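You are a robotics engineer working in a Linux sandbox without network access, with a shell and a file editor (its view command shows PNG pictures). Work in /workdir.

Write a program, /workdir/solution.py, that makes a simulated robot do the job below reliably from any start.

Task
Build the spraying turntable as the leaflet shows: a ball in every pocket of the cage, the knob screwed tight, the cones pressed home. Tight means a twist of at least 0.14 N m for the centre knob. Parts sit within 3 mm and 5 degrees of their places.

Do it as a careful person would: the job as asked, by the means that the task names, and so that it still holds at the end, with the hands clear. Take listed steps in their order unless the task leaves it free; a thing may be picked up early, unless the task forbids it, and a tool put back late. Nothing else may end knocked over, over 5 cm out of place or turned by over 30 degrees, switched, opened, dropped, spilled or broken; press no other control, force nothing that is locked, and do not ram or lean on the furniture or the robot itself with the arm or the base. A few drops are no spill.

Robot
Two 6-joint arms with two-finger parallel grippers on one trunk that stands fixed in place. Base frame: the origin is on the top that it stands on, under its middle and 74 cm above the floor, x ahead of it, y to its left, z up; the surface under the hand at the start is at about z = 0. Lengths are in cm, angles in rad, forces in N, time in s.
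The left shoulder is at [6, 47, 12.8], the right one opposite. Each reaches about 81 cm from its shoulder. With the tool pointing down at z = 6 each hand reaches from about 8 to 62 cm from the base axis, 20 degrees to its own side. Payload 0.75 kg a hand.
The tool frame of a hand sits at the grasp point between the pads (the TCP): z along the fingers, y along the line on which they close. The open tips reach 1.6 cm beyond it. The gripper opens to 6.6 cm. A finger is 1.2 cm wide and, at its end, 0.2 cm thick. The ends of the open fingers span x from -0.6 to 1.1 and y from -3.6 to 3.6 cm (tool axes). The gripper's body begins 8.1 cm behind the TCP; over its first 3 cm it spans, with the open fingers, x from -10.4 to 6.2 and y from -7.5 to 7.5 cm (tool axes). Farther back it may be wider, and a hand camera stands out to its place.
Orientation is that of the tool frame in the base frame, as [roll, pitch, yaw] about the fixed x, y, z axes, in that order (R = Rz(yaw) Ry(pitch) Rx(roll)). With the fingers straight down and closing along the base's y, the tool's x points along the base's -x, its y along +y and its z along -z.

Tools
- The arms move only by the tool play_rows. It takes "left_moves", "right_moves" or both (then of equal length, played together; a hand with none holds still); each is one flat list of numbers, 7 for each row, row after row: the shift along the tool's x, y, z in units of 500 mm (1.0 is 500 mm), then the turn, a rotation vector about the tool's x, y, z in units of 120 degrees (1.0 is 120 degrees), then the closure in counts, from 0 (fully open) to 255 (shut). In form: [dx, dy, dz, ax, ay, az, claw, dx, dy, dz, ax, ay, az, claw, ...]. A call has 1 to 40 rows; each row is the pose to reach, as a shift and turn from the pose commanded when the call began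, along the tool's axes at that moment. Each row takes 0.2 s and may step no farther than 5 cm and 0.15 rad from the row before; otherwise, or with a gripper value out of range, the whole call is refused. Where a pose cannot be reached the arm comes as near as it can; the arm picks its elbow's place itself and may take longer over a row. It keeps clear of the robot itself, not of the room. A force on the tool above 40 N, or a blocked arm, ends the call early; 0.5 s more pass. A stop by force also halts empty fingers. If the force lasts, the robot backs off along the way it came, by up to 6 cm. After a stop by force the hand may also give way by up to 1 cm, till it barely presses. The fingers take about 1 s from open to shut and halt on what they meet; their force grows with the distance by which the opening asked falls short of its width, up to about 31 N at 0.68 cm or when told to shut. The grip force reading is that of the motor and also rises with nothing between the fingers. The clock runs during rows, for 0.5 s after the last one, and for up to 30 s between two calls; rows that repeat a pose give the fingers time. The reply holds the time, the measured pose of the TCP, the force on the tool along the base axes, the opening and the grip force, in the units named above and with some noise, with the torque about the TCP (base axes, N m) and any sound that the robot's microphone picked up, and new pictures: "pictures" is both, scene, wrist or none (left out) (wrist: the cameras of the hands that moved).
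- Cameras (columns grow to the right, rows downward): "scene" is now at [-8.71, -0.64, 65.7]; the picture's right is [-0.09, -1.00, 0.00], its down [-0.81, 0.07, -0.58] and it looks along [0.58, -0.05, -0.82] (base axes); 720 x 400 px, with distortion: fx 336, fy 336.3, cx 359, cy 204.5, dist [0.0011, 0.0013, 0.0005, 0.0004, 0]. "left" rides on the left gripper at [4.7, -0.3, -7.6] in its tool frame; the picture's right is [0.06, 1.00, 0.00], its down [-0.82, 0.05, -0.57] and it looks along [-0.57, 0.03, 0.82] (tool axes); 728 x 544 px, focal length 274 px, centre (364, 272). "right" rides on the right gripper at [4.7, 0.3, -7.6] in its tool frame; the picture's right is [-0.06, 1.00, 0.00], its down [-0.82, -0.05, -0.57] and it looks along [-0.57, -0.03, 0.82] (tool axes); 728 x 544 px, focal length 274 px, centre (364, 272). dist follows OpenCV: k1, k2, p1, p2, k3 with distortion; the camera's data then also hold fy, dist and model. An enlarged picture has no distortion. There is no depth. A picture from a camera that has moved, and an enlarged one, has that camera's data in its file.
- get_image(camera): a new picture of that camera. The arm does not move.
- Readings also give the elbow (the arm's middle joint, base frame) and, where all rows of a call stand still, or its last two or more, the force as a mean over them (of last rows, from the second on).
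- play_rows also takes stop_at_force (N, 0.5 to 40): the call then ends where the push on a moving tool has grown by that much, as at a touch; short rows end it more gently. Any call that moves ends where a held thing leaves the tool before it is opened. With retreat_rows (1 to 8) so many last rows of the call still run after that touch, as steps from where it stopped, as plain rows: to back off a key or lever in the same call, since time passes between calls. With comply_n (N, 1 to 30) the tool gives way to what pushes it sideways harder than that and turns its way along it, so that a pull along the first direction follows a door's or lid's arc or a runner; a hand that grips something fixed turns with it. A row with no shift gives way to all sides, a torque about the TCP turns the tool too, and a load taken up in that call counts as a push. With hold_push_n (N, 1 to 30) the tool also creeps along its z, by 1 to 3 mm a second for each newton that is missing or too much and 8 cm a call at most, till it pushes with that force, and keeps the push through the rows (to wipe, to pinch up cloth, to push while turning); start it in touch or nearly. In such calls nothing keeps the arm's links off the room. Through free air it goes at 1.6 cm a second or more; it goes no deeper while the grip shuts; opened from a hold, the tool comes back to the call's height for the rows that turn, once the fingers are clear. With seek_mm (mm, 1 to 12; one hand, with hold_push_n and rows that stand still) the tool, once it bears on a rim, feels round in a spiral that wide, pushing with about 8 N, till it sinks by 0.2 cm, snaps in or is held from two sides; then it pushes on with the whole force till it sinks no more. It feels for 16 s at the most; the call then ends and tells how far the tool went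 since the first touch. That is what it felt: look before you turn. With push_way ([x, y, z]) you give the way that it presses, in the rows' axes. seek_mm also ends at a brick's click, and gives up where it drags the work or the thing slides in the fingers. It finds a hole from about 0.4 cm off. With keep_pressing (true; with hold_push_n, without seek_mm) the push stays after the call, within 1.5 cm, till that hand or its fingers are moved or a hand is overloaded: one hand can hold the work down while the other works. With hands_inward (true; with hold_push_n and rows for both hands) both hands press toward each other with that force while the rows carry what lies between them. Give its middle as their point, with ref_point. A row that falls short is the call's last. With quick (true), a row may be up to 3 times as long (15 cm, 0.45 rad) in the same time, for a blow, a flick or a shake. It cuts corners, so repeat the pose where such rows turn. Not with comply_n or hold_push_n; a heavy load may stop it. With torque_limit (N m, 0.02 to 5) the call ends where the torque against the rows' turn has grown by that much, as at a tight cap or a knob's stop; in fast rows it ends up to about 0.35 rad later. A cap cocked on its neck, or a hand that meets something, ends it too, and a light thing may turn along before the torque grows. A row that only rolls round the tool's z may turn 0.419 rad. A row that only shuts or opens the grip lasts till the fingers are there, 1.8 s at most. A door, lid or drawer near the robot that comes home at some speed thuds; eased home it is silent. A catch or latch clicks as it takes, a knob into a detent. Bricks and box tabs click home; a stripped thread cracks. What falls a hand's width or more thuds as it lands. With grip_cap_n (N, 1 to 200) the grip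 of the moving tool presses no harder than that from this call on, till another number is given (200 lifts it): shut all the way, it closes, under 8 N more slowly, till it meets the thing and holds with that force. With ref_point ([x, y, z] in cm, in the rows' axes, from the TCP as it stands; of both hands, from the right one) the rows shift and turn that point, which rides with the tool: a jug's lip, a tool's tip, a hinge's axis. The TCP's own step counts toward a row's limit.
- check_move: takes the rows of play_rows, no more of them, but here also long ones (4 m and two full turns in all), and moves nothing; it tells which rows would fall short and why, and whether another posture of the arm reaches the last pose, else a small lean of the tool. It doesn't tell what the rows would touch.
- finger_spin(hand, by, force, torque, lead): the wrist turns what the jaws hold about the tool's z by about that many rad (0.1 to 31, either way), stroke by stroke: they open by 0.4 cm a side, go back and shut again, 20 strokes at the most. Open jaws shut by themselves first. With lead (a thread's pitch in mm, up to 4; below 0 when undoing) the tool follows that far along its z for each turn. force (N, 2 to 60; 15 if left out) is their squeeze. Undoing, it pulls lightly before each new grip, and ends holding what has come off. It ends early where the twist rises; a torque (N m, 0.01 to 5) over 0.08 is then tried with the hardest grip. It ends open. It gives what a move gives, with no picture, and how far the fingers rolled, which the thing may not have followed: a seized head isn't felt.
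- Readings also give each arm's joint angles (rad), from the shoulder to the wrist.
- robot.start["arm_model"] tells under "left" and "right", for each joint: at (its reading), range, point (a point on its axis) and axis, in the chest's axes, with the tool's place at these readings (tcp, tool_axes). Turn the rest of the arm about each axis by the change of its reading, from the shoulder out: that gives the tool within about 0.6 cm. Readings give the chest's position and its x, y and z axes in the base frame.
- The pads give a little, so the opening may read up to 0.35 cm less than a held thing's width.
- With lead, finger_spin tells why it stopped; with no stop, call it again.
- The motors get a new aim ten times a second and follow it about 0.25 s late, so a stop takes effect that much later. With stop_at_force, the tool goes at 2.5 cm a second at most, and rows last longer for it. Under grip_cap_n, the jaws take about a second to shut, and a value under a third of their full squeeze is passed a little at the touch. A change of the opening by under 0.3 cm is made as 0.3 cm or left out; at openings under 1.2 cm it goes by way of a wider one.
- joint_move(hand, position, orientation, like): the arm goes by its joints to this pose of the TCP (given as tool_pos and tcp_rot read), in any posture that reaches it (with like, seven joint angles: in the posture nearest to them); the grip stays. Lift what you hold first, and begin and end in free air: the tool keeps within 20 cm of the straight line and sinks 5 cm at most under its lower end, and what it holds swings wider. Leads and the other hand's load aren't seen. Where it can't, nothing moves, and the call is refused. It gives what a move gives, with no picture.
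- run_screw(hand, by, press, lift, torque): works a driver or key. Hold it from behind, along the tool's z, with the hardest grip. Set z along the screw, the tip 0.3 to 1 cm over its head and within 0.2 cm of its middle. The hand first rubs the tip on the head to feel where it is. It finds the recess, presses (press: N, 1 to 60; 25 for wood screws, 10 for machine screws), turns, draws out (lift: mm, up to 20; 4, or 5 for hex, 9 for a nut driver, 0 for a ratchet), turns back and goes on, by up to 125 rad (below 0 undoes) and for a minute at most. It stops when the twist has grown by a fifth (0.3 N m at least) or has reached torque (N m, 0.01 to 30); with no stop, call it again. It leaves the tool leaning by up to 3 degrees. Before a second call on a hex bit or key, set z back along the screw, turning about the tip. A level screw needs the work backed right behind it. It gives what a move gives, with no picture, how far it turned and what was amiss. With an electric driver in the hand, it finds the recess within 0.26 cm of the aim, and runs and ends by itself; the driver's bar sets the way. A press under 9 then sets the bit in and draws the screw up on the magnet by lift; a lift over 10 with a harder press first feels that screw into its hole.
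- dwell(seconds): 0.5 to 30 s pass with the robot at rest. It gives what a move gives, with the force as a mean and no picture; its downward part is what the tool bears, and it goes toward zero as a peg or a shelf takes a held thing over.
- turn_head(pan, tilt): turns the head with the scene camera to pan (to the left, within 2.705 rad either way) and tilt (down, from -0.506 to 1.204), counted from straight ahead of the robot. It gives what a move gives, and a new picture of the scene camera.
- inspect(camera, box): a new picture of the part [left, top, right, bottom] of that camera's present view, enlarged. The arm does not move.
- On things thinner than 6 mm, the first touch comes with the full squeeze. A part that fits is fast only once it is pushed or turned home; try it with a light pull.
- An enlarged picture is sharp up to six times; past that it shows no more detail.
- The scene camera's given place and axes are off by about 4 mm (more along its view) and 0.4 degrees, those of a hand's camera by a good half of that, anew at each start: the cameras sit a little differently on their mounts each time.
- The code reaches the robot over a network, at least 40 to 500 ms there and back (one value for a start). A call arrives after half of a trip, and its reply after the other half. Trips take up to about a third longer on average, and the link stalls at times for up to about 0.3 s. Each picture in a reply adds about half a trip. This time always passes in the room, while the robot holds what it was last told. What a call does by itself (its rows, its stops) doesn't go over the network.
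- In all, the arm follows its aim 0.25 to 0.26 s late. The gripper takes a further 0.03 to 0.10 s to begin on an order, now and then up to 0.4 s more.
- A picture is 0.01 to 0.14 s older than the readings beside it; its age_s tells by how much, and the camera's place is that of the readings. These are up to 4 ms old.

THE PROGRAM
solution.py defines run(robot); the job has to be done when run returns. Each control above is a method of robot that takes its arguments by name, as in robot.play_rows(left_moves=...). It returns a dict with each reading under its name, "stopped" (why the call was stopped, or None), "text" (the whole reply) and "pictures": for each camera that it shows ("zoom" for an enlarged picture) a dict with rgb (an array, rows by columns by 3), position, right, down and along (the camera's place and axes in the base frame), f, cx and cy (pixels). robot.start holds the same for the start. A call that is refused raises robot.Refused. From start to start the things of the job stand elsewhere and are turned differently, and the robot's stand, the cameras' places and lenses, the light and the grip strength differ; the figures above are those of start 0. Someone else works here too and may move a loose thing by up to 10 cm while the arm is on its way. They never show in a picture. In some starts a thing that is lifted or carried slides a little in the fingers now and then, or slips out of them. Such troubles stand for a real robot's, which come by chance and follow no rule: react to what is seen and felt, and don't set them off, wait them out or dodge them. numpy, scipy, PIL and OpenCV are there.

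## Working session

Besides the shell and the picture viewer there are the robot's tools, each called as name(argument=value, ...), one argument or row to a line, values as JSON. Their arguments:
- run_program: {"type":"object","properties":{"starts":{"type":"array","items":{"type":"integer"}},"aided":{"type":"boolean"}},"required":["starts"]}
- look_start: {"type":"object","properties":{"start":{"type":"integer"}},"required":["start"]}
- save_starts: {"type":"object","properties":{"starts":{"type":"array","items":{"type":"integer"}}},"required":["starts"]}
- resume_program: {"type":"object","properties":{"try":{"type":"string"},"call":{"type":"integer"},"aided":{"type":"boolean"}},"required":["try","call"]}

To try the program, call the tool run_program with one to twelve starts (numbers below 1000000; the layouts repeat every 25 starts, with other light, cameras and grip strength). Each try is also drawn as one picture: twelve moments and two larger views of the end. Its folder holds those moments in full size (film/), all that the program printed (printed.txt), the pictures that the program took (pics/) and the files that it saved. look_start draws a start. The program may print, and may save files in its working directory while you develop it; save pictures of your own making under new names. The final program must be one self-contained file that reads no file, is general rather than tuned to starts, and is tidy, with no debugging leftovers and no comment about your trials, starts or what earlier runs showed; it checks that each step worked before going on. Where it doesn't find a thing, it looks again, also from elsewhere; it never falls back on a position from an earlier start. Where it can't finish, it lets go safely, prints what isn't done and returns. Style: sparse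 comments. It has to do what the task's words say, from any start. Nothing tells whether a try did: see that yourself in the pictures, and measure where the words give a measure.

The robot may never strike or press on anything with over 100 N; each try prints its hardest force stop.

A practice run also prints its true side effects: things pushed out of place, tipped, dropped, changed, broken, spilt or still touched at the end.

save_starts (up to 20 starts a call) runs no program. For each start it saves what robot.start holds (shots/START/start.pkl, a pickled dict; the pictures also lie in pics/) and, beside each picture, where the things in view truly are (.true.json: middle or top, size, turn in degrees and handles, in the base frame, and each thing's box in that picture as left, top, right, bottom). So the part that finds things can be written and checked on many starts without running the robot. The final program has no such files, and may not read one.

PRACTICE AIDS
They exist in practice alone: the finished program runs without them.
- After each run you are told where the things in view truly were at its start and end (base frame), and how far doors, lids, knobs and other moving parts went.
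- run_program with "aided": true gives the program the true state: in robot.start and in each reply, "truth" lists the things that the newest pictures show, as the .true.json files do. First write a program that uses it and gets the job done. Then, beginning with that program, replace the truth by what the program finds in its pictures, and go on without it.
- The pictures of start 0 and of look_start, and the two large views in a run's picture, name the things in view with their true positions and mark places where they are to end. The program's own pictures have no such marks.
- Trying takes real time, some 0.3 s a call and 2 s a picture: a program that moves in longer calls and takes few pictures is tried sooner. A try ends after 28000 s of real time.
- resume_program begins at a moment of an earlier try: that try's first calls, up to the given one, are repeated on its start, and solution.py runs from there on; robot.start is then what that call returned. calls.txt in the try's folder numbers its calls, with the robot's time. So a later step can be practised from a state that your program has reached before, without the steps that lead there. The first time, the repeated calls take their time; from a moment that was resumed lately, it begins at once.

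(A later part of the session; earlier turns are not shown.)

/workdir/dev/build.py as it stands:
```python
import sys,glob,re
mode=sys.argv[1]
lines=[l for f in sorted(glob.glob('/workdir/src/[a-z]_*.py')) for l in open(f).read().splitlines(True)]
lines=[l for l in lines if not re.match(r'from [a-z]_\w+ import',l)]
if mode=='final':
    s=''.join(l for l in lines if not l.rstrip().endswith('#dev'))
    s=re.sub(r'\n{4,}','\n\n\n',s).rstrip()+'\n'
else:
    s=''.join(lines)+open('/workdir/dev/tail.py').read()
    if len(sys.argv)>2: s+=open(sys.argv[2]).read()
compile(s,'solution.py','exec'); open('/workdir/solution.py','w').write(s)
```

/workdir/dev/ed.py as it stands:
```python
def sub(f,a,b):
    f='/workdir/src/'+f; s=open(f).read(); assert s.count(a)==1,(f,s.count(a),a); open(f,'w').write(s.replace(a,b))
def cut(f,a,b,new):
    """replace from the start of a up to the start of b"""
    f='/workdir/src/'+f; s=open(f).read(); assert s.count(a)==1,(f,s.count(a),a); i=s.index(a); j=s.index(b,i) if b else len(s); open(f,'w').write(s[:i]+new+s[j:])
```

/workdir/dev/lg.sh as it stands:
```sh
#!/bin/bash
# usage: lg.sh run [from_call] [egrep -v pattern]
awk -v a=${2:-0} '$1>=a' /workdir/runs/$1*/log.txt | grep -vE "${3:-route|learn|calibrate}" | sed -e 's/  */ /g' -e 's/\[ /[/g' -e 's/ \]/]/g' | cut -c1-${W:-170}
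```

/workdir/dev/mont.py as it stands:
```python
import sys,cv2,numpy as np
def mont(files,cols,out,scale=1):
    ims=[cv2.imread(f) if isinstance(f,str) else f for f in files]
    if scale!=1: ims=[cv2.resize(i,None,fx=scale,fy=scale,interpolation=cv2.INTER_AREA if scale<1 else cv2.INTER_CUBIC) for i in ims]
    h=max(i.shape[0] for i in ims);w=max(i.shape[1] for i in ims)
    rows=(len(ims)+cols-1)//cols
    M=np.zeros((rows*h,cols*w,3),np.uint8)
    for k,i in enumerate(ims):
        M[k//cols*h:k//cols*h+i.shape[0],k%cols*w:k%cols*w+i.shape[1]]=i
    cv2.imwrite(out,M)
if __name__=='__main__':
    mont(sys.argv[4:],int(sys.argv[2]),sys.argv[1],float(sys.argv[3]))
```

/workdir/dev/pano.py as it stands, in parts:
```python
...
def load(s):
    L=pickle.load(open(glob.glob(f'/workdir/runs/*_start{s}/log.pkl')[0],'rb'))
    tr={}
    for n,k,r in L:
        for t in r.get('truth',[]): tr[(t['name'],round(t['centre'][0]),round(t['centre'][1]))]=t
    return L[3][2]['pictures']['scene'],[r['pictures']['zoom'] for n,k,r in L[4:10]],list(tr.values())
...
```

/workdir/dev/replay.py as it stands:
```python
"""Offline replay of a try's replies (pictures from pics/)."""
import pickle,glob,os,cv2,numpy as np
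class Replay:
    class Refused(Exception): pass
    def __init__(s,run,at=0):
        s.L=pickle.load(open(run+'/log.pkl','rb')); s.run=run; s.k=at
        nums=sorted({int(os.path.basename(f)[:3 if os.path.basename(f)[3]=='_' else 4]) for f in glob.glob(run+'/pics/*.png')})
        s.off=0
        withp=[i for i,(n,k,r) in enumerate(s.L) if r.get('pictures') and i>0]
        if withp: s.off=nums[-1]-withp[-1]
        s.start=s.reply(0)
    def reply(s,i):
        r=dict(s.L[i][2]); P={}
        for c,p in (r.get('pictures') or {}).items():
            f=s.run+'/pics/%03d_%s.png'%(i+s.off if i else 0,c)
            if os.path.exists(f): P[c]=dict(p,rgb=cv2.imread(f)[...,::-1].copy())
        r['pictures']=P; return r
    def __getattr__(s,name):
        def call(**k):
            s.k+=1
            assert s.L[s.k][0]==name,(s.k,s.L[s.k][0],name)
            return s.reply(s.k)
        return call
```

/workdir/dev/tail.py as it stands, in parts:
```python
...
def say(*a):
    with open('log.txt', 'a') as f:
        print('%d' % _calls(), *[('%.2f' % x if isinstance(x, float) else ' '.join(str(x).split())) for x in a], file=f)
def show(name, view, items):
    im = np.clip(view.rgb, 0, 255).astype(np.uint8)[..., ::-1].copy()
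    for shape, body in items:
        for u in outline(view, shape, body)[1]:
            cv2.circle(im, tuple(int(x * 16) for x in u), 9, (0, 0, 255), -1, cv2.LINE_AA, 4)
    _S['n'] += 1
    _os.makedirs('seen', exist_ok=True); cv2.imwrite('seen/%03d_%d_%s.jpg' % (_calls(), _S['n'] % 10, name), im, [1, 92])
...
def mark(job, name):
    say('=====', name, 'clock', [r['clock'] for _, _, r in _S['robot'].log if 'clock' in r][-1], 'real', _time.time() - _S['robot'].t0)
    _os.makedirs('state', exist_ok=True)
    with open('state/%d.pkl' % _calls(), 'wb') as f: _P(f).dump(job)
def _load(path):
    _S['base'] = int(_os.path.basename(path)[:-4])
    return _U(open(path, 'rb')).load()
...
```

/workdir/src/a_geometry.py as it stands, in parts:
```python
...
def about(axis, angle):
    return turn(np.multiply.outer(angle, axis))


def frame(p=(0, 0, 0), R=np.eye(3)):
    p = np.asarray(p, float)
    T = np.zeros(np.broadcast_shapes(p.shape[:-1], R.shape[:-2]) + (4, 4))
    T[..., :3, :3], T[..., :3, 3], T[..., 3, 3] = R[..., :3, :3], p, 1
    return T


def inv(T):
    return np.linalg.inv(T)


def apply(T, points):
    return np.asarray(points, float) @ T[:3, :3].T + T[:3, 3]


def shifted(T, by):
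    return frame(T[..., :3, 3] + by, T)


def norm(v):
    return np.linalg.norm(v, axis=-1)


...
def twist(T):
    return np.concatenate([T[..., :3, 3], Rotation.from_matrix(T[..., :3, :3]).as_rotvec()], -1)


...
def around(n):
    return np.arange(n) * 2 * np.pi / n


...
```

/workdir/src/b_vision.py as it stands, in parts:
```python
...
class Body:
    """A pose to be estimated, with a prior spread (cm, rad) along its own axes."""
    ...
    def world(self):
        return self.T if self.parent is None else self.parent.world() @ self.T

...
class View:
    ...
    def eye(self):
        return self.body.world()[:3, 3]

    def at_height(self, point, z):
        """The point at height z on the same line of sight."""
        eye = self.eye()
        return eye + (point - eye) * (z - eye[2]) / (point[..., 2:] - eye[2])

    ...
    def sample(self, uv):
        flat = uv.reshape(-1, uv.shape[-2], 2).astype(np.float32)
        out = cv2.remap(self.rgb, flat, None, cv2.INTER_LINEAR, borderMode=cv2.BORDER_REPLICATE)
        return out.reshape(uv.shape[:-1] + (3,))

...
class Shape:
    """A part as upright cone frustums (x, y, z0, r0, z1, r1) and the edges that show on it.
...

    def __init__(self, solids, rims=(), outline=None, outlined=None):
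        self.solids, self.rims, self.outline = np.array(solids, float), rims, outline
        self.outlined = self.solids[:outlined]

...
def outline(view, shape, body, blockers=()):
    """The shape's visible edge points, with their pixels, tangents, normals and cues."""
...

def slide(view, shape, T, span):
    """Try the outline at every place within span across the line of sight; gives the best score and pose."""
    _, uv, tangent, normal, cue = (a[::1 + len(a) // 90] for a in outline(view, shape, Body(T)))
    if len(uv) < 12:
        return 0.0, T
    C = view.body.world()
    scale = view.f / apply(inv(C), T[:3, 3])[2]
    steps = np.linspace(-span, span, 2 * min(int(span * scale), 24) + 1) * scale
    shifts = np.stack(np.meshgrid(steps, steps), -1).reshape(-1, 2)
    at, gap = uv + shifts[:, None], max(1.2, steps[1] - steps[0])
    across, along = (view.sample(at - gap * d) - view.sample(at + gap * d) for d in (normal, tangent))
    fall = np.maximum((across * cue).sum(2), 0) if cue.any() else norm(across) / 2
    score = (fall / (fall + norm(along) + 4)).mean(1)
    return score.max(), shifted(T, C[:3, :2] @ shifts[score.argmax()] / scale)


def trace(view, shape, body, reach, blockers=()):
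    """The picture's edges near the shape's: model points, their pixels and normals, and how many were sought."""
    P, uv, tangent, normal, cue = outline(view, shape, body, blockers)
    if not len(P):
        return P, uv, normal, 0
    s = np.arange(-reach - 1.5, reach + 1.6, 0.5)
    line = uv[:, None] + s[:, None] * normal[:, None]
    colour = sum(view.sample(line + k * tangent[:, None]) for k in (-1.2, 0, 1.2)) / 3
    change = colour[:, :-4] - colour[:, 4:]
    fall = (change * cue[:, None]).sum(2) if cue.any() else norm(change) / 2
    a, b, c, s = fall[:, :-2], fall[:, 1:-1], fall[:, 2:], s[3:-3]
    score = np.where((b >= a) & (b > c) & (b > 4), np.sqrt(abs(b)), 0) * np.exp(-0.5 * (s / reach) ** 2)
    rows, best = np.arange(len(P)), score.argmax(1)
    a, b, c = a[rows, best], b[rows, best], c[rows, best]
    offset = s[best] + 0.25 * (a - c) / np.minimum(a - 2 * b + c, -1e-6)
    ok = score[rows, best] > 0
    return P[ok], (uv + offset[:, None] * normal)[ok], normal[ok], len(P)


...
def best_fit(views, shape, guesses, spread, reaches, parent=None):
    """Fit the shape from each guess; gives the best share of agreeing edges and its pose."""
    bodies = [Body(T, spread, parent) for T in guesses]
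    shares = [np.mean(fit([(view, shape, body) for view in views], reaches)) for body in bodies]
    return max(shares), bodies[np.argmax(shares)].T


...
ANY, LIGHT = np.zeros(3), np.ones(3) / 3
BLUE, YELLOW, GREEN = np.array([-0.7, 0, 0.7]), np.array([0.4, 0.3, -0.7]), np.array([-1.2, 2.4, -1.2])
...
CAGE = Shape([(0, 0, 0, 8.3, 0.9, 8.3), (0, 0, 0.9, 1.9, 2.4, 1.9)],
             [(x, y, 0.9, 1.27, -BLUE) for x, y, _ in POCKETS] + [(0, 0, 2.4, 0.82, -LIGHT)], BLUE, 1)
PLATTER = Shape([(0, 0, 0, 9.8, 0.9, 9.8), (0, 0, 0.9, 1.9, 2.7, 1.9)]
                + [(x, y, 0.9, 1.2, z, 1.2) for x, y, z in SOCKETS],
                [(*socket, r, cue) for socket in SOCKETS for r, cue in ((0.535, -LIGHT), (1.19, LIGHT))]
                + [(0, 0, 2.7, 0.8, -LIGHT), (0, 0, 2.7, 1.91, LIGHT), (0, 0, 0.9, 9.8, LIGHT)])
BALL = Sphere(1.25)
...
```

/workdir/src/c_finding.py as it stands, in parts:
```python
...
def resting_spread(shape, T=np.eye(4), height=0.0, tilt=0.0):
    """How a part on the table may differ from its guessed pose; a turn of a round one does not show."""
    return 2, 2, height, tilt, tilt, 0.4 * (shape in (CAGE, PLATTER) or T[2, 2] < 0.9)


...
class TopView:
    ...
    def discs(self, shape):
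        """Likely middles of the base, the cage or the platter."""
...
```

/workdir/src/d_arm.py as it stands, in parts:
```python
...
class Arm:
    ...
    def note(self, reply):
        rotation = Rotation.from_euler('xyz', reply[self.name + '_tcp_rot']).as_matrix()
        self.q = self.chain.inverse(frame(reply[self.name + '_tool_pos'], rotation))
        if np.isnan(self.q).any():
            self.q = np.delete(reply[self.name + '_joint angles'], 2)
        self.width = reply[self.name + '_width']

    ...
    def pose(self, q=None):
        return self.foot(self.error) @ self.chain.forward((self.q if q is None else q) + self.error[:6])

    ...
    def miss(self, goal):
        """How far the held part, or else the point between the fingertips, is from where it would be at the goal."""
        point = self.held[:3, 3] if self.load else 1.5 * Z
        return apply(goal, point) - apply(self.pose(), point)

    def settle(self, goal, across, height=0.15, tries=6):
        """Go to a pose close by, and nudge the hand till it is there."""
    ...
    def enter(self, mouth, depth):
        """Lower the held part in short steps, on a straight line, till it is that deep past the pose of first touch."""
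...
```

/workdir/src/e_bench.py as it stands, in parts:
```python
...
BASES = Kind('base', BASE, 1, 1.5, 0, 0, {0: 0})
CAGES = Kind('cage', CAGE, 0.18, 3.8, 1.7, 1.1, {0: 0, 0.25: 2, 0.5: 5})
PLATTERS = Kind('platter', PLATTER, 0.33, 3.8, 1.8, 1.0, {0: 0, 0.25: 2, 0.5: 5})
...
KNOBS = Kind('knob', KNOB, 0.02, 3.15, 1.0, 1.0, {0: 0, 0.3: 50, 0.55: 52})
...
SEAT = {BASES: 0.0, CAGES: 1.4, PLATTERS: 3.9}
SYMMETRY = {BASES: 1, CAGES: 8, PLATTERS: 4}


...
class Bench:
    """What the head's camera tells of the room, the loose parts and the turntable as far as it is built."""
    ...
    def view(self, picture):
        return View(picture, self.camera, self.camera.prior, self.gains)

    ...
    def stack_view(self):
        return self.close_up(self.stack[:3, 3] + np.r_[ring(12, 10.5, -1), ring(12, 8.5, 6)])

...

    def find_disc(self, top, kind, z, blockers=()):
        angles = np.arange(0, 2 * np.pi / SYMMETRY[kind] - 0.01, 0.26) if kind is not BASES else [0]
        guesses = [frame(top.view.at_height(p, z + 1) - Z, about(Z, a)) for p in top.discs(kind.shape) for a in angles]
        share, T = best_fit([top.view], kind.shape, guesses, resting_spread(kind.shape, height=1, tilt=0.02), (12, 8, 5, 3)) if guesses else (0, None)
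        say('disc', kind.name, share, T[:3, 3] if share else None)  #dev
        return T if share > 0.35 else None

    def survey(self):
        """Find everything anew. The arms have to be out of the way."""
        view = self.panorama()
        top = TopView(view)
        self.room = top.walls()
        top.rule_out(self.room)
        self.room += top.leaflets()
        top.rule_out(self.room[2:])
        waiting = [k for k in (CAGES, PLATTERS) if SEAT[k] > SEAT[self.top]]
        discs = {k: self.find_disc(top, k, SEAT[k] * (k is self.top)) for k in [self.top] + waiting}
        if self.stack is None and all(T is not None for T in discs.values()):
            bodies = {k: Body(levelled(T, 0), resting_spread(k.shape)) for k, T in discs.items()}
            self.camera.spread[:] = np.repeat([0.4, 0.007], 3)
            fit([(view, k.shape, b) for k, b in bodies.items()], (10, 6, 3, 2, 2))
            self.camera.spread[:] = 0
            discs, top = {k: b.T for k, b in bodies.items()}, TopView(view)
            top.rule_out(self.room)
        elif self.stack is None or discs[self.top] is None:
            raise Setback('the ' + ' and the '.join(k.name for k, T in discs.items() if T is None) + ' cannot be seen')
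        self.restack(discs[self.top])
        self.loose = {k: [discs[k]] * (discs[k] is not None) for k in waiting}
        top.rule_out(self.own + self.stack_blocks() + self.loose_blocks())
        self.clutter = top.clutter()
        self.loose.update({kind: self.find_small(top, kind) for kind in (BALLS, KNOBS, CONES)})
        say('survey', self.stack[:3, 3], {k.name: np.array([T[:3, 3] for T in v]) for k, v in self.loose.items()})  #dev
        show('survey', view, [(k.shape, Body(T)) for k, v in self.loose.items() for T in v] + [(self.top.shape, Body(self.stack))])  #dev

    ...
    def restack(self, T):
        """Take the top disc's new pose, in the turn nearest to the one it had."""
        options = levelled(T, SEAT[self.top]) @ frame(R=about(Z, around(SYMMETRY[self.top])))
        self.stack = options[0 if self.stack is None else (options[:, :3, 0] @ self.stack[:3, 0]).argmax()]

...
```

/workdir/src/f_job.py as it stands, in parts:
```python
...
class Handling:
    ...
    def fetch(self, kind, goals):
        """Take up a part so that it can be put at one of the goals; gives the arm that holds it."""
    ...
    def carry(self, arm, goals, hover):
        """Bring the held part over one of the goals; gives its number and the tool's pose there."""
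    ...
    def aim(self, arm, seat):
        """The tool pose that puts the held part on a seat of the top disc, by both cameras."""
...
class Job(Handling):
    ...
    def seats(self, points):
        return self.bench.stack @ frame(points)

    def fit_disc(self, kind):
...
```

```bash
cd /workdir && dev/lg.sh 014 40 "route|learn|calibrate|arrive" | awk '$1<100 || $1>172'; dev/lg.sh 014 100 | grep -E "ball down|plan|aim|seen" | cut -c1-130
```

```text
40 ===== cage clock 68.00 real 54.72
40 plan cage 0.75 left [27.45 22.7 -0.] lean 0.00 False
43 cage seen 0.85 [0. 0.03 -0.02] [0. 0. 1.] [0. 0. 1.]
46 grip 3.82 [0.02 -0.13 2.81]
47 carry 0.00 0 [0. 0. -1.]
49 settle [-0.8 0.79 0.34] [0.12 -3.81 5.8 1.07 -0.23 5.14]
51 aim [0. 0.69 0.54 0.58] hand [-0.1 0.98 -0.7 0.06 -0.04 0.1] stack [-0.15 -0.05 0.19 0.02 0.01 0.] grip [-0.37 0.66 -0.73 -0.13 0.3 0.03]
52 settle [-0.61 0.13 0.29] [0.89 -2.11 0.69 -0.09 1.52 1.88]
53 settle [-0.5 -0.48 -1.32] [1.34 3.08 -1.22 -0.24 -0.25 -2.52]
54 enter 0.10 [0.65 1.27 -1.99]
55 enter 0.40 [0.62 0.84 1.8]
56 enter 0.70 [-1.44 -0.1 6.06]
57 enter 1.00 [-1.21 -0.09 6.63]
58 enter 1.30 [-1.13 0.04 8.52]
59 slide 3.35 [-1.25 0.01 -38.39]
60 slide 2.25 [-1.38 0.03 -26.55]
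61 slide 1.15 [-1.26 -0.07 -16.04]
62 slide -0.10 [-1.23 0.25 -3.64]
63 slide -0.40 [-1.03 -0.06 -1.34]
65 ===== ball clock 106.80 real 90.59
65 plan ball 1.06 left [45.39 13.4 2.35] lean 0.00 False
67 ball seen 0.59692216 0.83 [-0.07 0.02 -0.]
70 grip 2.35 [-0.02 -0.04 1.05]
71 carry 0.94 2 [0. -0. -1.]
74 aim [0.37 0.74 0.94] hand [-0.28 0.67 0.11 0.01 0. -0.02] stack [-0.18 -0.92 -0.1 -0.07 0.05 -0.36] grip [0.97 0.58 -0.72 0. -0. 0.]
76 settle [-0.37 0.64 -0.44] [-1.1 0.63 0.36 2.54 2.76 -0.74]
77 ball down [0.3 0.96 -1.06]
79 ===== ball clock 123.30 real 105.48
79 plan ball 1.07 left [46.98 28.13 2.35] lean 0.00 False
81 ball seen 0.6060365 0.74 [0.18 0.04 -0.]
84 grip 2.35 [0.01 0.02 1.]
85 carry 2.22 2 [-0. -0. -1.]
88 aim [0.52 0.68 0.9] hand [0.4 0.52 -0.17 0. -0.01 -0.09] stack [0.12 0.07 -0.11 -0.07 0.03 -0.] grip [-0.15 0.53 1.91 -0. 0. -0.]
90 ball down [-2.13 -0.38 -0.8]
92 ===== ball clock 139.90 real 118.36
92 plan ball 1.04 left [50.95 37.86 1.25] lean 0.00 False
94 ball seen 0.525283 0.71 [-0. -0.11 0.]
97 grip 2.35 [0.03 -0.14 1.04]
98 carry 1.26 1 [-0. -0. -1.]
173 aim [0.57 0.51 0.89] hand [-0.88 -0.3 0.33 -0.06 0.13 0.01] stack [-0.3 -0.01 -0.3 -0.11 -0.09 0.35] grip [0.31 0.55 0. -0. -0. -0.]
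175 settle [-1.89 1.22 -3.07] [3.81 -4.09 17.54 -5.8 -10.99 6.19]
176 settle [-0.71 0.08 0.69] [1.16 -3.77 4.96 -0.51 -2.78 3.05]
177 ball down [0.08 0.25 -0.29]
179 ===== platter clock 269.10 real 223.55
179 plan platter 0.78 right [22.74 -30.3 -0.] lean 0.00 False
182 platter seen 0.84 [0.03 0. -0.04] [-0. 0. 1.] [-0. 0. 1.]
185 grip 3.84 [-0.15 -0. 2.72]
186 carry 0.00 0 [-0.01 0. -1.]
188 settle [-1.98 -0.2 -5.34] [3.65 8.12 3.28 -1.48 0.21 -1.9]
189 settle [-0.4 -0.03 -2.26] [0.47 4.89 -1.17 0.35 1.3 0.37]
191 aim [0. 0.68 0.58 0.76] hand [0.34 -0.21 -1.14 0.07 0.04 0.13] stack [0.27 0. -0.04 0.03 0. -0.61] grip [-0.77 0.23 -1.23 -0.06 -0.06 0.01]
192 settle [-0.6 -0.09 -0.05] [0.37 0.87 -1.4 1.21 3.01 -0.66]
193 settle [-0.92 -0.26 -0.28] [-0.33 -4.91 9.74 3.78 -6.59 2.49]
194 settle [0.64 -0.48 1.87] [-0.81 -7.03 5.39 -1.6 -3.75 0.25]
195 settle [0.95 -0.19 1.77] [-1.04 -4.98 2.98 -1.61 -3.41 -0.07]
196 settle [-0.38 0.67 0.85] [2.11 -2.11 0.92 -2.06 -2.2 1.16]
197 settle [-0.38 0.67 0.65] [2.11 -1.65 3.63 -2.06 -5.37 1.17]
198 settle [0.26 0.18 0.85] [-2.97 -0.39 0.01 6.45 -1.14 -4.98]
199 enter 0.10 [-0.48 0.19 1.08]
200 enter 0.40 [-0.38 0.66 3.43]
201 enter 0.70 [0.18 0.33 4.57]
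202 enter 1.00 [0.44 0.39 7.38]
203 slide 0.96 [0.43 0.15 -13.9]
204 slide -0.10 [0.54 -0.17 -2.33]
205 slide -0.40 [0.42 0.03 -0.53]
215 disc platter 0.51 [31.61 -1.08 4.04]
215 survey [31.61 -1.08 3.9] {'ball': array([], dtype=float64), 'knob': array([[46.03, -12.39, 0.]]), 'cone': array([[41.4 , -29.63, 2.16], [65.1 , -29.85, 2.15], [54.4 ,
215 ===== knob clock 312.10 real 275.32
215 end real 275.32
101 aim [0.48 0.8 0.89] hand [0.58 0.41 -0.27 -0.08 0.01 -0.14] stack [-0.04 -0.06 -0.06 -0.09 0.06 0.12] grip [1.07 0.52 -0.95 0.
105 ball down [-0.22 0.06 -1.18]
107 plan ball 1.10 left [53.95 25.25 1.25] lean 0.00 False
109 ball seen 0.53318775 0.57 [-0.03 -0.1 0.]
116 aim [0.73 0.65 0.94] hand [0.59 0.19 -0.51 0. -0.05 -0.] stack [-0.03 0.03 0.01 -0.05 0.05 -0.03] grip [0.96 0.55 -0.74 -0. -0
118 ball down [-0.46 -0.01 0.34]
120 plan ball 1.07 left [43.39 38.01 1.25] lean 0.00 False
122 ball seen 0.51752067 0.69 [0.05 -0.13 0.]
129 aim [0.6 0.28 0.89] hand [0.23 -0.15 -0.19 -0.13 0.08 0.13] stack [0.16 0.2 0. 0.03 0.07 -0.45] grip [0.93 0.58 -0.24 -0. 0. -
133 ball down [-0.19 0.66 -1.38]
135 plan ball 1.13 left [33.03 37.63 1.25] lean 0.00 False
137 ball seen 0.4696733 0.51 [0.27 0.19 0.]
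144 aim [0.47 0.3 0.94] hand [0.71 -0.13 -0.26 -0.08 0.11 0.14] stack [-0.06 0.15 -0.18 -0.01 0.06 0.3] grip [-1. 0.54 -0.45 -0. -
146 ball down [-0.75 0.72 -0.51]
148 plan ball 2.90 right [49.08 2.72 1.25] lean 0.50 False
151 ball seen 0.6496489 0.83 [0.06 0.05 0.]
158 aim [0.64 0.67 0.94] hand [-0.15 -0.04 -0.44 -0.05 0.06 0.25] stack [0.01 -0.1 -0.11 -0.09 0.04 -0.56] grip [1.57 -0.05 0.81 0
160 ball down [0.23 0.69 -0.19]
162 plan ball 5.02 left [63.02 30.4 1.25] lean 0.25 False
165 ball seen 0.5947398 0.64 [-0.04 -0.16 0.]
173 aim [0.57 0.51 0.89] hand [-0.88 -0.3 0.33 -0.06 0.13 0.01] stack [-0.3 -0.01 -0.3 -0.11 -0.09 0.35] grip [0.31 0.55 0. -0. -0
177 ball down [0.08 0.25 -0.29]
179 plan platter 0.78 right [22.74 -30.3 -0.] lean 0.00 False
182 platter seen 0.84 [0.03 0. -0.04] [-0. 0. 1.] [-0. 0. 1.]
191 aim [0. 0.68 0.58 0.76] hand [0.34 -0.21 -1.14 0.07 0.04 0.13] stack [0.27 0. -0.04 0.03 0. -0.61] grip [-0.77 0.23 -1.23 -0.0
```

View /workdir/runs/014_start3/film.png

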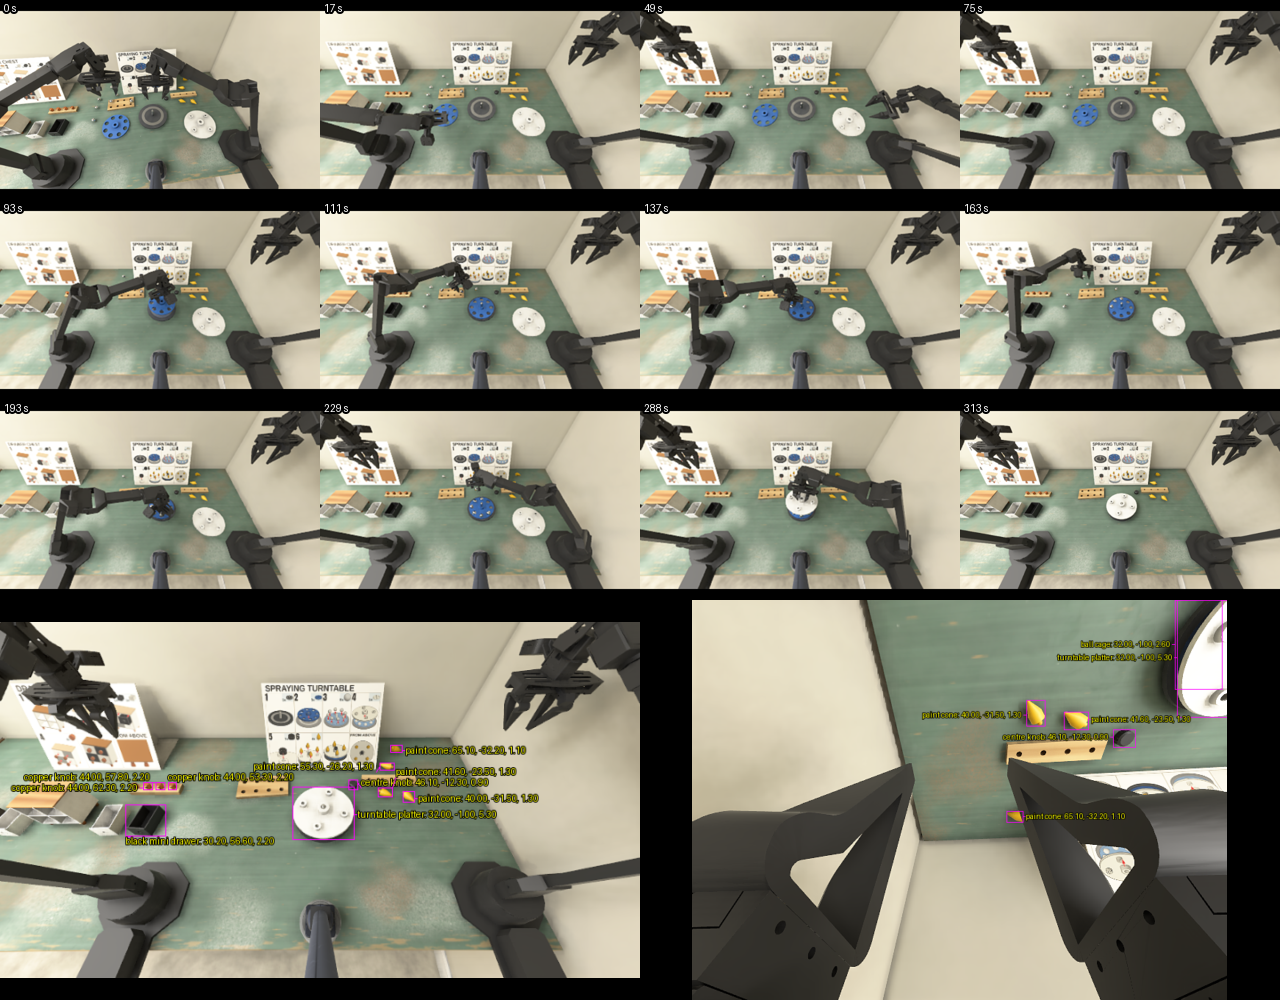

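```bash
cd /workdir && cat > dev/x1.py <<'EOF'
def _trial(robot):
    job=_load('/workdir/runs/014_start3/state/215.pkl'); b=job.bench
    seat=(7.6-3.9)*Z
    arm=job.fetch(KNOBS,job.seats(seat[None]))
    _,tool=job.carry(arm,job.seats(seat[None]),2.2)
    arm.settle(shifted(tool,0.8*Z),0.15,0.3,3)
    tool=job.aim(arm,seat)
    say('entered',arm.enter(tool,0.35), arm.q)
    mark(job,'spin')
    for k in range(4):
        r=robot.finger_spin(hand=arm.name,by=12,force=15,torque=0.2,lead=1.25); arm.note(r)
        say('spin',arm.miss(tool)*10,arm.q,{k:v for k,v in r.items() if k not in('text','truth') and not k.startswith(('left','right','chest','head'))}); say(r['text'][-420:])
        show('spin',b.stack_view(),[])
EOF
python3 dev/build.py dev dev/x1.py
```

```text
(no output)
```

resume_program(
  try="runs/014_start3",
  call=215,
)

```text
start 3: the program ran to its end; ended at 328 s after 12 calls; force stops 0; side effects: tt knob is still touched; picture: runs/015_start3/film.png
truly, at the start (base frame, cm): ball cage middle [27.5, 22.7, 1.2], turned 68.0 degrees; turntable platter middle [22.8, -30.2, 1.4], turned -95.0 degrees; steel ball middle [47.1, 28.1, 2.2], turned 157.0 degrees; steel ball middle [53.9, 25.1, 1.3], turned -22.0 degrees; steel ball middle [33.1, 37.5, 1.3], turned 42.0 degrees; steel ball middle [45.4, 13.4, 2.5], turned -149.0 degrees; steel ball middle [43.4, 37.8, 1.3], turned -36.0 degrees; steel ball middle [50.9, 37.7, 1.3], turned 59.0 degrees; steel ball middle [63.0, 30.2, 1.3], turned 140.0 degrees; steel ball middle [49.1, 2.7, 1.3], turned 34.0 degrees; centre knob middle [46.1, -12.3, 0.9], turned -90.0 degrees; paint cone middle [41.6, -23.5, 1.3], turned -120.0 degrees; paint cone middle [40.0, -31.5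, 1.3], turned -145.0 degrees; paint cone middle [55.3, -26.2, 1.3], turned 72.0 degrees; paint cone middle [65.1, -32.2, 1.1], turned -91.0 degrees; turntable base middle [32.0, -1.0, 3.8], turned -90.0 degrees
truly, at the end (base frame, cm): ball cage middle [32.0, -1.0, 2.6], turned -1.0 degrees; turntable platter middle [32.0, -1.0, 5.3], turned -151.0 degrees; steel ball middle [32.2, 5.5, 2.7], turned 96.0 degrees; steel ball middle [27.5, 3.7, 2.7], turned -68.0 degrees; steel ball middle [27.4, -5.4, 2.7], turned -4.0 degrees; steel ball middle [36.6, 3.6, 2.7], turned -165.0 degrees; steel ball middle [25.6, -0.9, 2.7], turned -97.0 degrees; steel ball middle [31.8, -7.4, 2.7], turned 64.0 degrees; centre knob middle [31.6, -1.2, 9.2], turned -80.0 degrees; paint cone middle [41.6, -23.5, 1.3], turned -120.0 degrees; paint cone middle [40.0, -31.5, 1.3], turned -145.0 degrees; paint cone middle [65.1, -32.2, 1.1], turned -91.0 degrees; turntable base middle [32.0, -1.0, 3.8], turned -90.0 degrees; ball board middle [45.3, 21.1, 0.6], turned -85.0 degrees; copper knob middle [44.0, 53.3, 2.2], turned 90.0 degrees; cone block middle [48.0, -26.0, 0.8], turned -90.0 degrees
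Traceback (most recent call last):
  File "solution.py", line 1377, in run
    if '_trial' in globals(): _trial(robot)
                              ~~~~~~^^^^^^^
  File "solution.py", line 1390, in _trial
    tool=job.aim(arm,seat)
  File "solution.py", line 1271, in aim
    raise Setback('the turntable is not where it was')
<run_path>.Setback: the turntable is not where it was
```

```bash
cd /workdir && W=520 dev/lg.sh 015 0 "route|arrive"; ls runs/015*/seen
```

```text
215 plan knob 0.66 right [46.03 -12.39 0.] lean 0.00 False
217 knob seen 0.79 [0.05 -0.04 -0.02] [0. 0. 1.] [0. 0. 1.]
220 grip 3.04 [0.04 0.01 1.93]
221 carry 0.00 0 [-0. -0. -1.]
223 settle [-0.5 -0.45 -4.57] [-0.05 3.8 8.49 1.11 -7.11 -2.95]
224 settle [-1.45 0.64 3.46] [3. -3.42 -5.45 -0.13 7.49 1.03]
225 settle [-0.29 1.93 2.48] [3.29 -3.77 -1.61 -2.49 -4.41 7.38]
227 aim [0.21 0.2 0.88 0.43] hand [-0.13 -0.33 0.16 -0.34 0.04 -0.06] stack [1.25 0.07 0.15 -0.03 -0.14 -0.07] grip [-0.01 0.04 0.16 -0.02 -1.53 -0.]
227 Traceback (most recent call last): File "solution.py", line 1377, in run if '_trial' in globals(): _trial(robot) ~~~~~~^^^^^^^ File "solution.py", line 1390, in _trial tool=job.aim(arm,seat) File "solution.py", line 1271, in aim raise Setback('the turntable is not where it was') <run_path>.Setback: the turntable is not where it was
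227 end real 14.56
217_1_take.jpg
227_2_aim.jpg
227_3_aim.jpg
```

```bash
cd /workdir && python3 dev/mont.py m1.png 2 1 runs/015*/seen/227*; ls -la m1.png
```

```text
-rw-r--r-- 1 agent agent 698293 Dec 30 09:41 m1.png
```

View /workdir/m1.png

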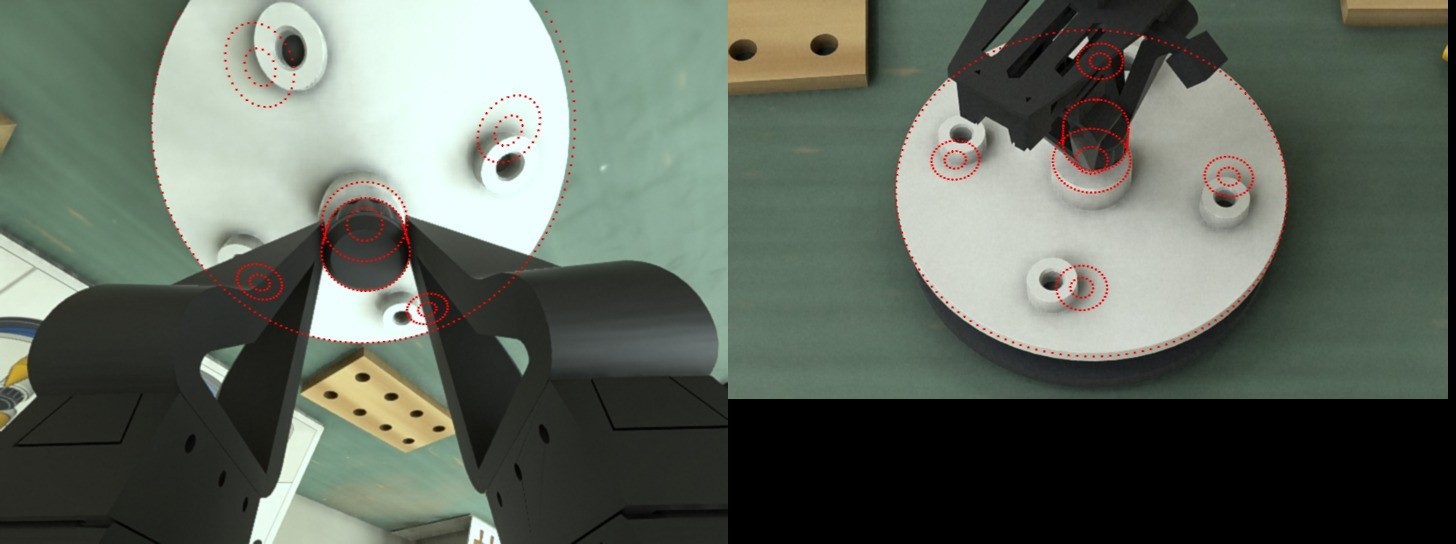

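```bash
cd /workdir && python3 - <<'EOF'
import sys; sys.path.insert(0,'dev')
from ed import *
cut('b_vision.py',"def slide(","def trace(",'''def contrast(view, uv, tangent, normal, cue, gap):
    """How well edges show at these pixels, from 0 to 1."""
    across, along = (view.sample(uv - gap * d) - view.sample(uv + gap * d) for d in (normal, tangent))
    fall = np.maximum((across * cue).sum(-1), 0) if cue.any() else norm(across) / 2
    return (fall / (fall + norm(along) + 4)).mean(-1)


def slide(view, shape, T, span):
    """Try the outline at every place within span across the line of sight; gives the best score and pose."""
    _, uv, *edge = (a[::1 + len(a) // 90] for a in outline(view, shape, Body(T)))
    if len(uv) < 12:
        return 0.0, T
    C = view.body.world()
    scale = view.f / apply(inv(C), T[:3, 3])[2]
    steps = np.linspace(-span, span, 2 * min(int(span * scale), 24) + 1) * scale
    shifts = np.stack(np.meshgrid(steps, steps), -1).reshape(-1, 2)
    score = contrast(view, uv + shifts[:, None], *edge, max(1.2, steps[1] - steps[0]))
    return score.max(), shifted(T, C[:3, :2] @ shifts[score.argmax()] / scale)


def spin(view, shape, T):
    """The turn of a disc about its axis in which its holes show best."""
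    holes = Shape(shape.solids[:1], [rim for rim in shape.rims if rim[0] or rim[1]])
    if not holes.rims:
        return T
    poses = T @ frame(R=about(Z, np.arange(-1, 1, 0.03) * np.pi / shape.symmetry))
    gap = max(0.2 * view.f / norm(T[:3, 3] - view.eye()), 1.5)
    edges = [outline(view, holes, Body(pose))[1:] for pose in poses]
    return poses[np.argmax([contrast(view, *edge, gap) if len(edge[0]) else 0 for edge in edges])]


''')
sub('b_vision.py',"""outline=None, outlined=None):
        self.solids, self.rims, self.outline = np.array(solids, float), rims, outline""","""outline=None, outlined=None, symmetry=1):
        self.solids, self.rims, self.outline, self.symmetry = np.array(solids, float), rims, outline, symmetry""")
sub('b_vision.py',"-LIGHT)], BLUE, 1)","-LIGHT)], BLUE, 1, 8)")
sub('b_vision.py',"(0, 0, 0.9, 9.8, LIGHT)])","(0, 0, 0.9, 9.79, LIGHT)], LIGHT, 1, 4)")
sub('c_finding.py',"(shape in (CAGE, PLATTER) or T[2, 2] < 0.9)","(shape.symmetry > 1 or T[2, 2] < 0.9)")
sub('e_bench.py',"SYMMETRY = {BASES: 1, CAGES: 8, PLATTERS: 4}\n","")
sub('e_bench.py',"around(SYMMETRY[self.top])","around(self.top.shape.symmetry)")
cut('e_bench.py',"    def find_disc(","    def survey(",'''    def fit_disc(self, view, shape, guess):
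        """A disc's pose near a guess, and the share of its edges that agree."""
        height = 1.0 if self.stack is None else 0.0
        T = best_fit([view], shape, [guess], (2, 2, height, 0, 0, 0), (14, 9, 6))[1]
        return best_fit([view], shape, [spin(view, shape, T)], resting_spread(shape, height=height), (5, 4, 3, 2, 2))

    def find_disc(self, top, kind, z):
        fits = [self.fit_disc(top.view, kind.shape, frame(top.view.at_height(p, z + 1) - Z)) for p in top.discs(kind.shape)]
        share, T = max(fits, key=lambda f: f[0], default=(0, None))
        say('disc', kind.name, share, T[:3, 3] if share else None)  #dev
        return T if share > 0.35 else None

''')
EOF
cat > /tmp/t.py <<'EOF'
import sys,time; sys.path[:0]=['/workdir/src','/workdir/dev']
import a_geometry
a_geometry.say=lambda *a: print(*a) if a[0]=='disc' else None
from e_bench import *
from replay import Replay
np.set_printoptions(suppress=True,precision=2,linewidth=200)
r=Replay('/workdir/runs/014_start3',2)
b=Bench(r); t=time.time(); b.survey(); print(time.time()-t,b.stack[:3,3], b.loose[PLATTERS][0][:3,3])
r.k=208; b.top=PLATTERS; b.survey(); print(twist(b.stack))
class R:
    def __init__(s,n):
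        import pickle,glob
        s.L=pickle.load(open(glob.glob(f'/workdir/runs/*_start{n}/log.pkl')[0],'rb')); s.start=s.L[0][2]; s.k=2
    def __getattr__(s,name):
        def f(**k): s.k+=1; return s.L[s.k][2]
        return f
for n in range(25,37):
    r=R(n); b=Bench(r); out=[]
    import e_bench; e_bench.say=lambda *a: out.append('%.2f'%a[2]) if a[0]=='disc' else None
    b.survey(); print(n,out,b.stack[:2,3],[len(v) for v in b.loose.values()])
EOF
python3 /tmp/t.py
```

```text
Traceback (most recent call last):
  File "/tmp/t.py", line 8, in <module>
    b=Bench(r); t=time.time(); b.survey(); print(time.time()-t,b.stack[:3,3], b.loose[PLATTERS][0][:3,3])
                               ~~~~~~~~^^
  File "/workdir/src/e_bench.py", line 102, in survey
    view = self.panorama()
  File "/workdir/src/e_bench.py", line 78, in panorama
    self.wide = self.robot.turn_head(pan=0.0, tilt=0.95)['pictures']['scene']
                ~~~~~~~~~~~~~~~~~~~~~~~~~~~~~~~~~~~~~~~~~~~~~~~~~~~~^^^^^^^^^
KeyError: 'scene'
```

```bash
cd /workdir && ls runs/014_start3/pics | grep png | tr '\n' ' ' | cut -c1-900; echo; ls runs/015_start3/pics | grep png | tr '\n' ' '; tail -3 runs/014_start3/calls.txt; du -sh runs; df -h . | tail -1
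```

```text
000_left.png 000_right.png 000_scene.png 003_scene.png 004_zoom.png 005_zoom.png 006_zoom.png 007_zoom.png 008_zoom.png 009_zoom.png 012_left.png 013_left.png 016_left.png 018_left.png 021_left.png 023_left.png 025_left.png 028_left.png 032_right.png 033_right.png 036_right.png 038_right.png 041_right.png 043_right.png 046_right.png 048_right.png 052_left.png 061_zoom.png 062_left.png 081_left.png 089_zoom.png 090_left.png 098_left.png 105_zoom.png 106_left.png 113_left.png 120_zoom.png 122_left.png 131_left.png 138_zoom.png 139_left.png 146_left.png 152_zoom.png 153_left.png 162_left.png 169_zoom.png 170_left.png 179_right.png 185_zoom.png 186_right.png 194_left.png 202_zoom.png 203_left.png 213_right.png 221_zoom.png 222_right.png 242_scene.png 243_zoom.png 244_zoom.png 245_zoom.png 246_zoom.png 247_zoom.png 248_zoom.png 

250_zoom.png 252_right.png 262_zoom.png 263_right.png 213 312.5 s inspect
214 312.7 s inspect
215 312.8 s inspect
910M	runs
/dev/vda        252G  2.4G   79G   3% /
```

```bash
cd /workdir && python3 - <<'EOF'
s=open('dev/replay.py').read()
s=s.replace("""        if withp: s.off=nums[-1]-withp[-1]
""","""        s.num=dict(zip(withp[::-1],nums[::-1])); s.num[0]=0
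""").replace("(i+s.off if i else 0,c)","(s.num.get(i,0),c)").replace("int(os.path.basename(f)[:3 if os.path.basename(f)[3]=='_' else 4])","int(os.path.basename(f).split('_')[0])")
open('dev/replay.py','w').write(s)
EOF
python3 /tmp/t.py
```

```text
disc base 0.8709677419354839 [31.98 -1.3   0.93]
disc cage 0.9455958549222798 [27.55 22.48  0.7 ]
disc platter 0.8984674329501916 [ 22.8  -30.54   1.03]
2.8857014179229736 [31.94 -1.06  0.  ] [ 22.72 -30.3    0.  ]
disc platter 0.9272388059701493 [31.92 -1.08  3.9 ]
[31.92 -1.08  3.9   0.    0.   -0.29]
25 ['0.86', '0.91', '0.90'] [27.17 -6.56] [1, 1, 8, 1, 4]
26 ['0.86', '0.87', '0.91'] [ 32.81 -11.06] [1, 1, 8, 1, 4]
27 ['0.86', '0.91', '0.90'] [ 32.13 -11.41] [1, 1, 9, 1, 4]
28 ['0.88', '0.87', '0.92'] [32.12 -0.89] [1, 1, 8, 1, 4]
29 ['0.88', '0.87', '0.90'] [ 26.83 -16.1 ] [1, 1, 10, 1, 4]
30 ['0.86', '0.91', '0.90'] [31.44 -1.35] [1, 1, 8, 1, 4]
31 ['0.86', '0.89', '0.93'] [32.28 -0.71] [1, 1, 8, 1, 4]
32 ['0.87', '0.91', '0.94'] [32.39 -0.86] [1, 1, 8, 1, 4]
33 ['0.85', '0.89', '0.92'] [32.29 -0.66] [1, 1, 8, 1, 4]
34 ['0.87', '0.94', '0.91'] [31.91 -1.27] [1, 1, 8, 1, 4]
35 ['0.88', '0.93', '0.92'] [32.26 -0.53] [1, 1, 8, 1, 4]
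36 ['0.86', '0.91', '0.91'] [32.15 -1.33] [1, 1, 8, 1, 4]
```

```bash
cd /workdir && sed -i "s/; b=job.bench$/; b=job.bench; job.survey()/" dev/x1.py && python3 dev/build.py dev dev/x1.py
```

```text
(no output)
```

resume_program(
  try="runs/014_start3",
  call=215,
)

```text
start 3: the program ran to its end; ended at 482 s after 34 calls; force stops 0; side effects: tt knob is still touched; picture: runs/016_start3/film.png
truly, at the start (base frame, cm): ball cage middle [27.5, 22.7, 1.2], turned 68.0 degrees; turntable platter middle [22.8, -30.2, 1.4], turned -95.0 degrees; steel ball middle [47.1, 28.1, 2.2], turned 157.0 degrees; steel ball middle [53.9, 25.1, 1.3], turned -22.0 degrees; steel ball middle [33.1, 37.5, 1.3], turned 42.0 degrees; steel ball middle [45.4, 13.4, 2.5], turned -149.0 degrees; steel ball middle [43.4, 37.8, 1.3], turned -36.0 degrees; steel ball middle [50.9, 37.7, 1.3], turned 59.0 degrees; steel ball middle [63.0, 30.2, 1.3], turned 140.0 degrees; steel ball middle [49.1, 2.7, 1.3], turned 34.0 degrees; centre knob middle [46.1, -12.3, 0.9], turned -90.0 degrees; paint cone middle [41.6, -23.5, 1.3], turned -120.0 degrees; paint cone middle [40.0, -31.5, 1.3], turned -145.0 degrees; paint cone middle [55.3, -26.2, 1.3], turned 72.0 degrees; paint cone middle [65.1, -32.2, 1.1], turned -91.0 degrees; turntable base middle [32.0, -1.0, 3.8], turned -90.0 degrees
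truly, at the end (base frame, cm): turntable platter middle [32.0, -1.0, 5.3], turned -152.0 degrees; centre knob middle [32.0, -1.0, 8.2], turned 136.0 degrees; paint cone middle [41.6, -23.5, 1.3], turned -120.0 degrees; paint cone middle [40.0, -31.5, 1.3], turned -145.0 degrees; paint cone middle [65.1, -32.2, 1.1], turned -91.0 degrees; turntable base middle [32.0, -1.0, 3.8], turned -90.0 degrees; ball board middle [45.3, 21.1, 0.6], turned -85.0 degrees; cone block middle [48.0, -26.0, 0.8], turned -90.0 degrees; turntable leaflet middle [63.9, -1.0, 13.3], turned -90.0 degrees; copper knob middle [44.0, 53.3, 2.2], turned 90.0 degrees; copper knob middle [44.0, 57.8, 2.2], turned 90.0 degrees; black mini drawer middle [30.2, 56.6, 2.2], turned -95.0 degrees; copper knob middle [44.0, 62.3, 2.2], turned 90.0 degrees; knob block middle [44.0, 60.0, 0.8], turned -90.0 degrees; copper knob middle [44.0, 66.8, 2.2], turned 90.0 degrees; white mini drawer middle [30.2, 68.2, 2.2], turned -88.0 degrees
```

```bash
cd /workdir && W=520 dev/lg.sh 016 223 "route|arrive"; ls runs/016*/seen
```

```text
224 knob seen 0.80 [0.06 -0.04 -0.02] [0. 0. 1.] [0. 0. 1.]
227 grip 3.01 [0.07 0.02 1.96]
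228 carry 0.00 0 [0. 0. -1.]
230 settle [-0.16 0.38 -0.41] [-0.03 3.16 -4.28 1.55 2.9 -1.06]
232 aim [0.62 0.68 0.84 0.46] hand [0.1 0.37 -1.09 -0.06 0.01 0.12] stack [-0.32 -0.04 0.4 0. -0.11 -0.01] grip [-0.34 0.07 -1.04 0.14 -1.8 -0.]
233 settle [0.28 2.05 4.51] [0.92 0.1 -15.42 1.33 8.13 1.81]
234 settle [-0.56 1.06 2.01] [1.34 -5.14 2.42 1.36 -4.4 3.22]
235 settle [-0.99 -0.93 -3.06] [1.76 3.98 3.19 -2.51 1.62 1.16]
236 settle [-0.28 -0.37 -0.93] [-1.16 1.57 0.34 3.11 1.39 -3.76]
237 enter 0.10 [-0.96 -0.04 0.07]
238 enter 0.40 [-0.43 0.26 1.46]
239 enter 0.70 [-0.45 0.23 1.45]
240 enter 1.00 [-0.45 0.23 1.45]
241 enter 1.30 [-0.46 0.19 1.46]
241 entered False [1.07 0.71 0.95 -0.08 1.54 0.02]
241 ===== spin clock 340.30 real 35.59
242 spin [-0.18 1.16 3.78] [1.07 0.73 0.92 -0.07 1.57 2.89] {'stopped': 'the arm has no room for the strokes', 'clock': 372.3, 'fingers rolled': 2.67, 'strokes': 5, 'pictures': {}}
242 .323] right_ft_force: [3.6, 6.1, 1.0] right_moment: [-0.26, -0.12, 0.04] right_width: 3.13 right_grasp_force: 16.1 right_joint angles: [1.07, 0.731, 0.0, 0.922, -0.068, 1.571, 2.887] right_elbow: [17.8, -25.5, 31.21] chest position: [0.0, 0.01, 12.8] chest axes: [[1.0, 0.0, 0.0], [0.0, 1.0, 0.0], [0.0, 0.0, 1.0]] head pan, tilt: [0.0, 0.949] fingers rolled: 2.67 strokes: 5 stopped: the arm has no room for the strokes
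244 spin [-0.82 -0.64 3.01] [1.07 0.73 0.91 -0.07 1.57 2.68] {'stopped': 'the arm has no room for the strokes', 'clock': 402.9, 'fingers rolled': 1.449, 'strokes': 3, 'pictures': {}}
244] right_ft_force: [-1.1, -1.4, -0.3] right_moment: [0.22, -0.06, 0.04] right_width: 3.01 right_grasp_force: 12.8 right_joint angles: [1.07, 0.735, 0.0, 0.913, -0.066, 1.569, 2.683] right_elbow: [17.78, -25.5, 31.09] chest position: [0.0, 0.01, 12.8] chest axes: [[1.0, 0.0, 0.0], [0.0, 1.0, 0.0], [0.0, 0.0, 1.0]] head pan, tilt: [0.0, 0.949] fingers rolled: 1.449 strokes: 3 stopped: the arm has no room for the strokes
246 spin [-0.8 -0.55 3.36] [1.06 0.74 0.91 -0.06 1.57 2.88] {'stopped': 'the arm has no room for the strokes', 'clock': 430.6, 'fingers rolled': 0.244, 'strokes': 3, 'pictures': {}}
246] right_ft_force: [2.3, 4.3, -0.6] right_moment: [-0.19, -0.18, 0.03] right_width: 3.04 right_grasp_force: 15.8 right_joint angles: [1.065, 0.737, 0.0, 0.909, -0.056, 1.574, 2.876] right_elbow: [17.89, -25.49, 31.0] chest position: [0.0, 0.01, 12.8] chest axes: [[1.0, 0.0, 0.0], [0.0, 1.0, 0.0], [0.0, 0.0, 1.0]] head pan, tilt: [0.0, 0.949] fingers rolled: 0.244 strokes: 3 stopped: the arm has no room for the strokes
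248 spin [-0.12 0.2 9.01] [1.06 0.74 0.91 -0.05 1.57 3.06] {'stopped': 'the arm has no room for the strokes', 'clock': 482.1, 'fingers rolled': 4.52, 'strokes': 6, 'pictures': {}}
248 143] right_ft_force: [-3.5, -5.0, 0.4] right_moment: [0.13, -0.18, 0.02] right_width: 2.99 right_grasp_force: 12.7 right_joint angles: [1.061, 0.745, 0.0, 0.915, -0.047, 1.571, 3.06] right_elbow: [18.0, -25.4, 30.79] chest position: [0.0, 0.01, 12.8] chest axes: [[1.0, 0.0, 0.0], [0.0, 1.0, 0.0], [0.0, 0.0, 1.0]] head pan, tilt: [0.0, 0.949] fingers rolled: 4.52 strokes: 6 stopped: the arm has no room for the strokes
249 end real 203.26
222_1_survey.jpg
224_2_take.jpg
232_3_aim.jpg
232_4_aim.jpg
243_5_spin.jpg
245_6_spin.jpg
247_7_spin.jpg
249_8_spin.jpg
```

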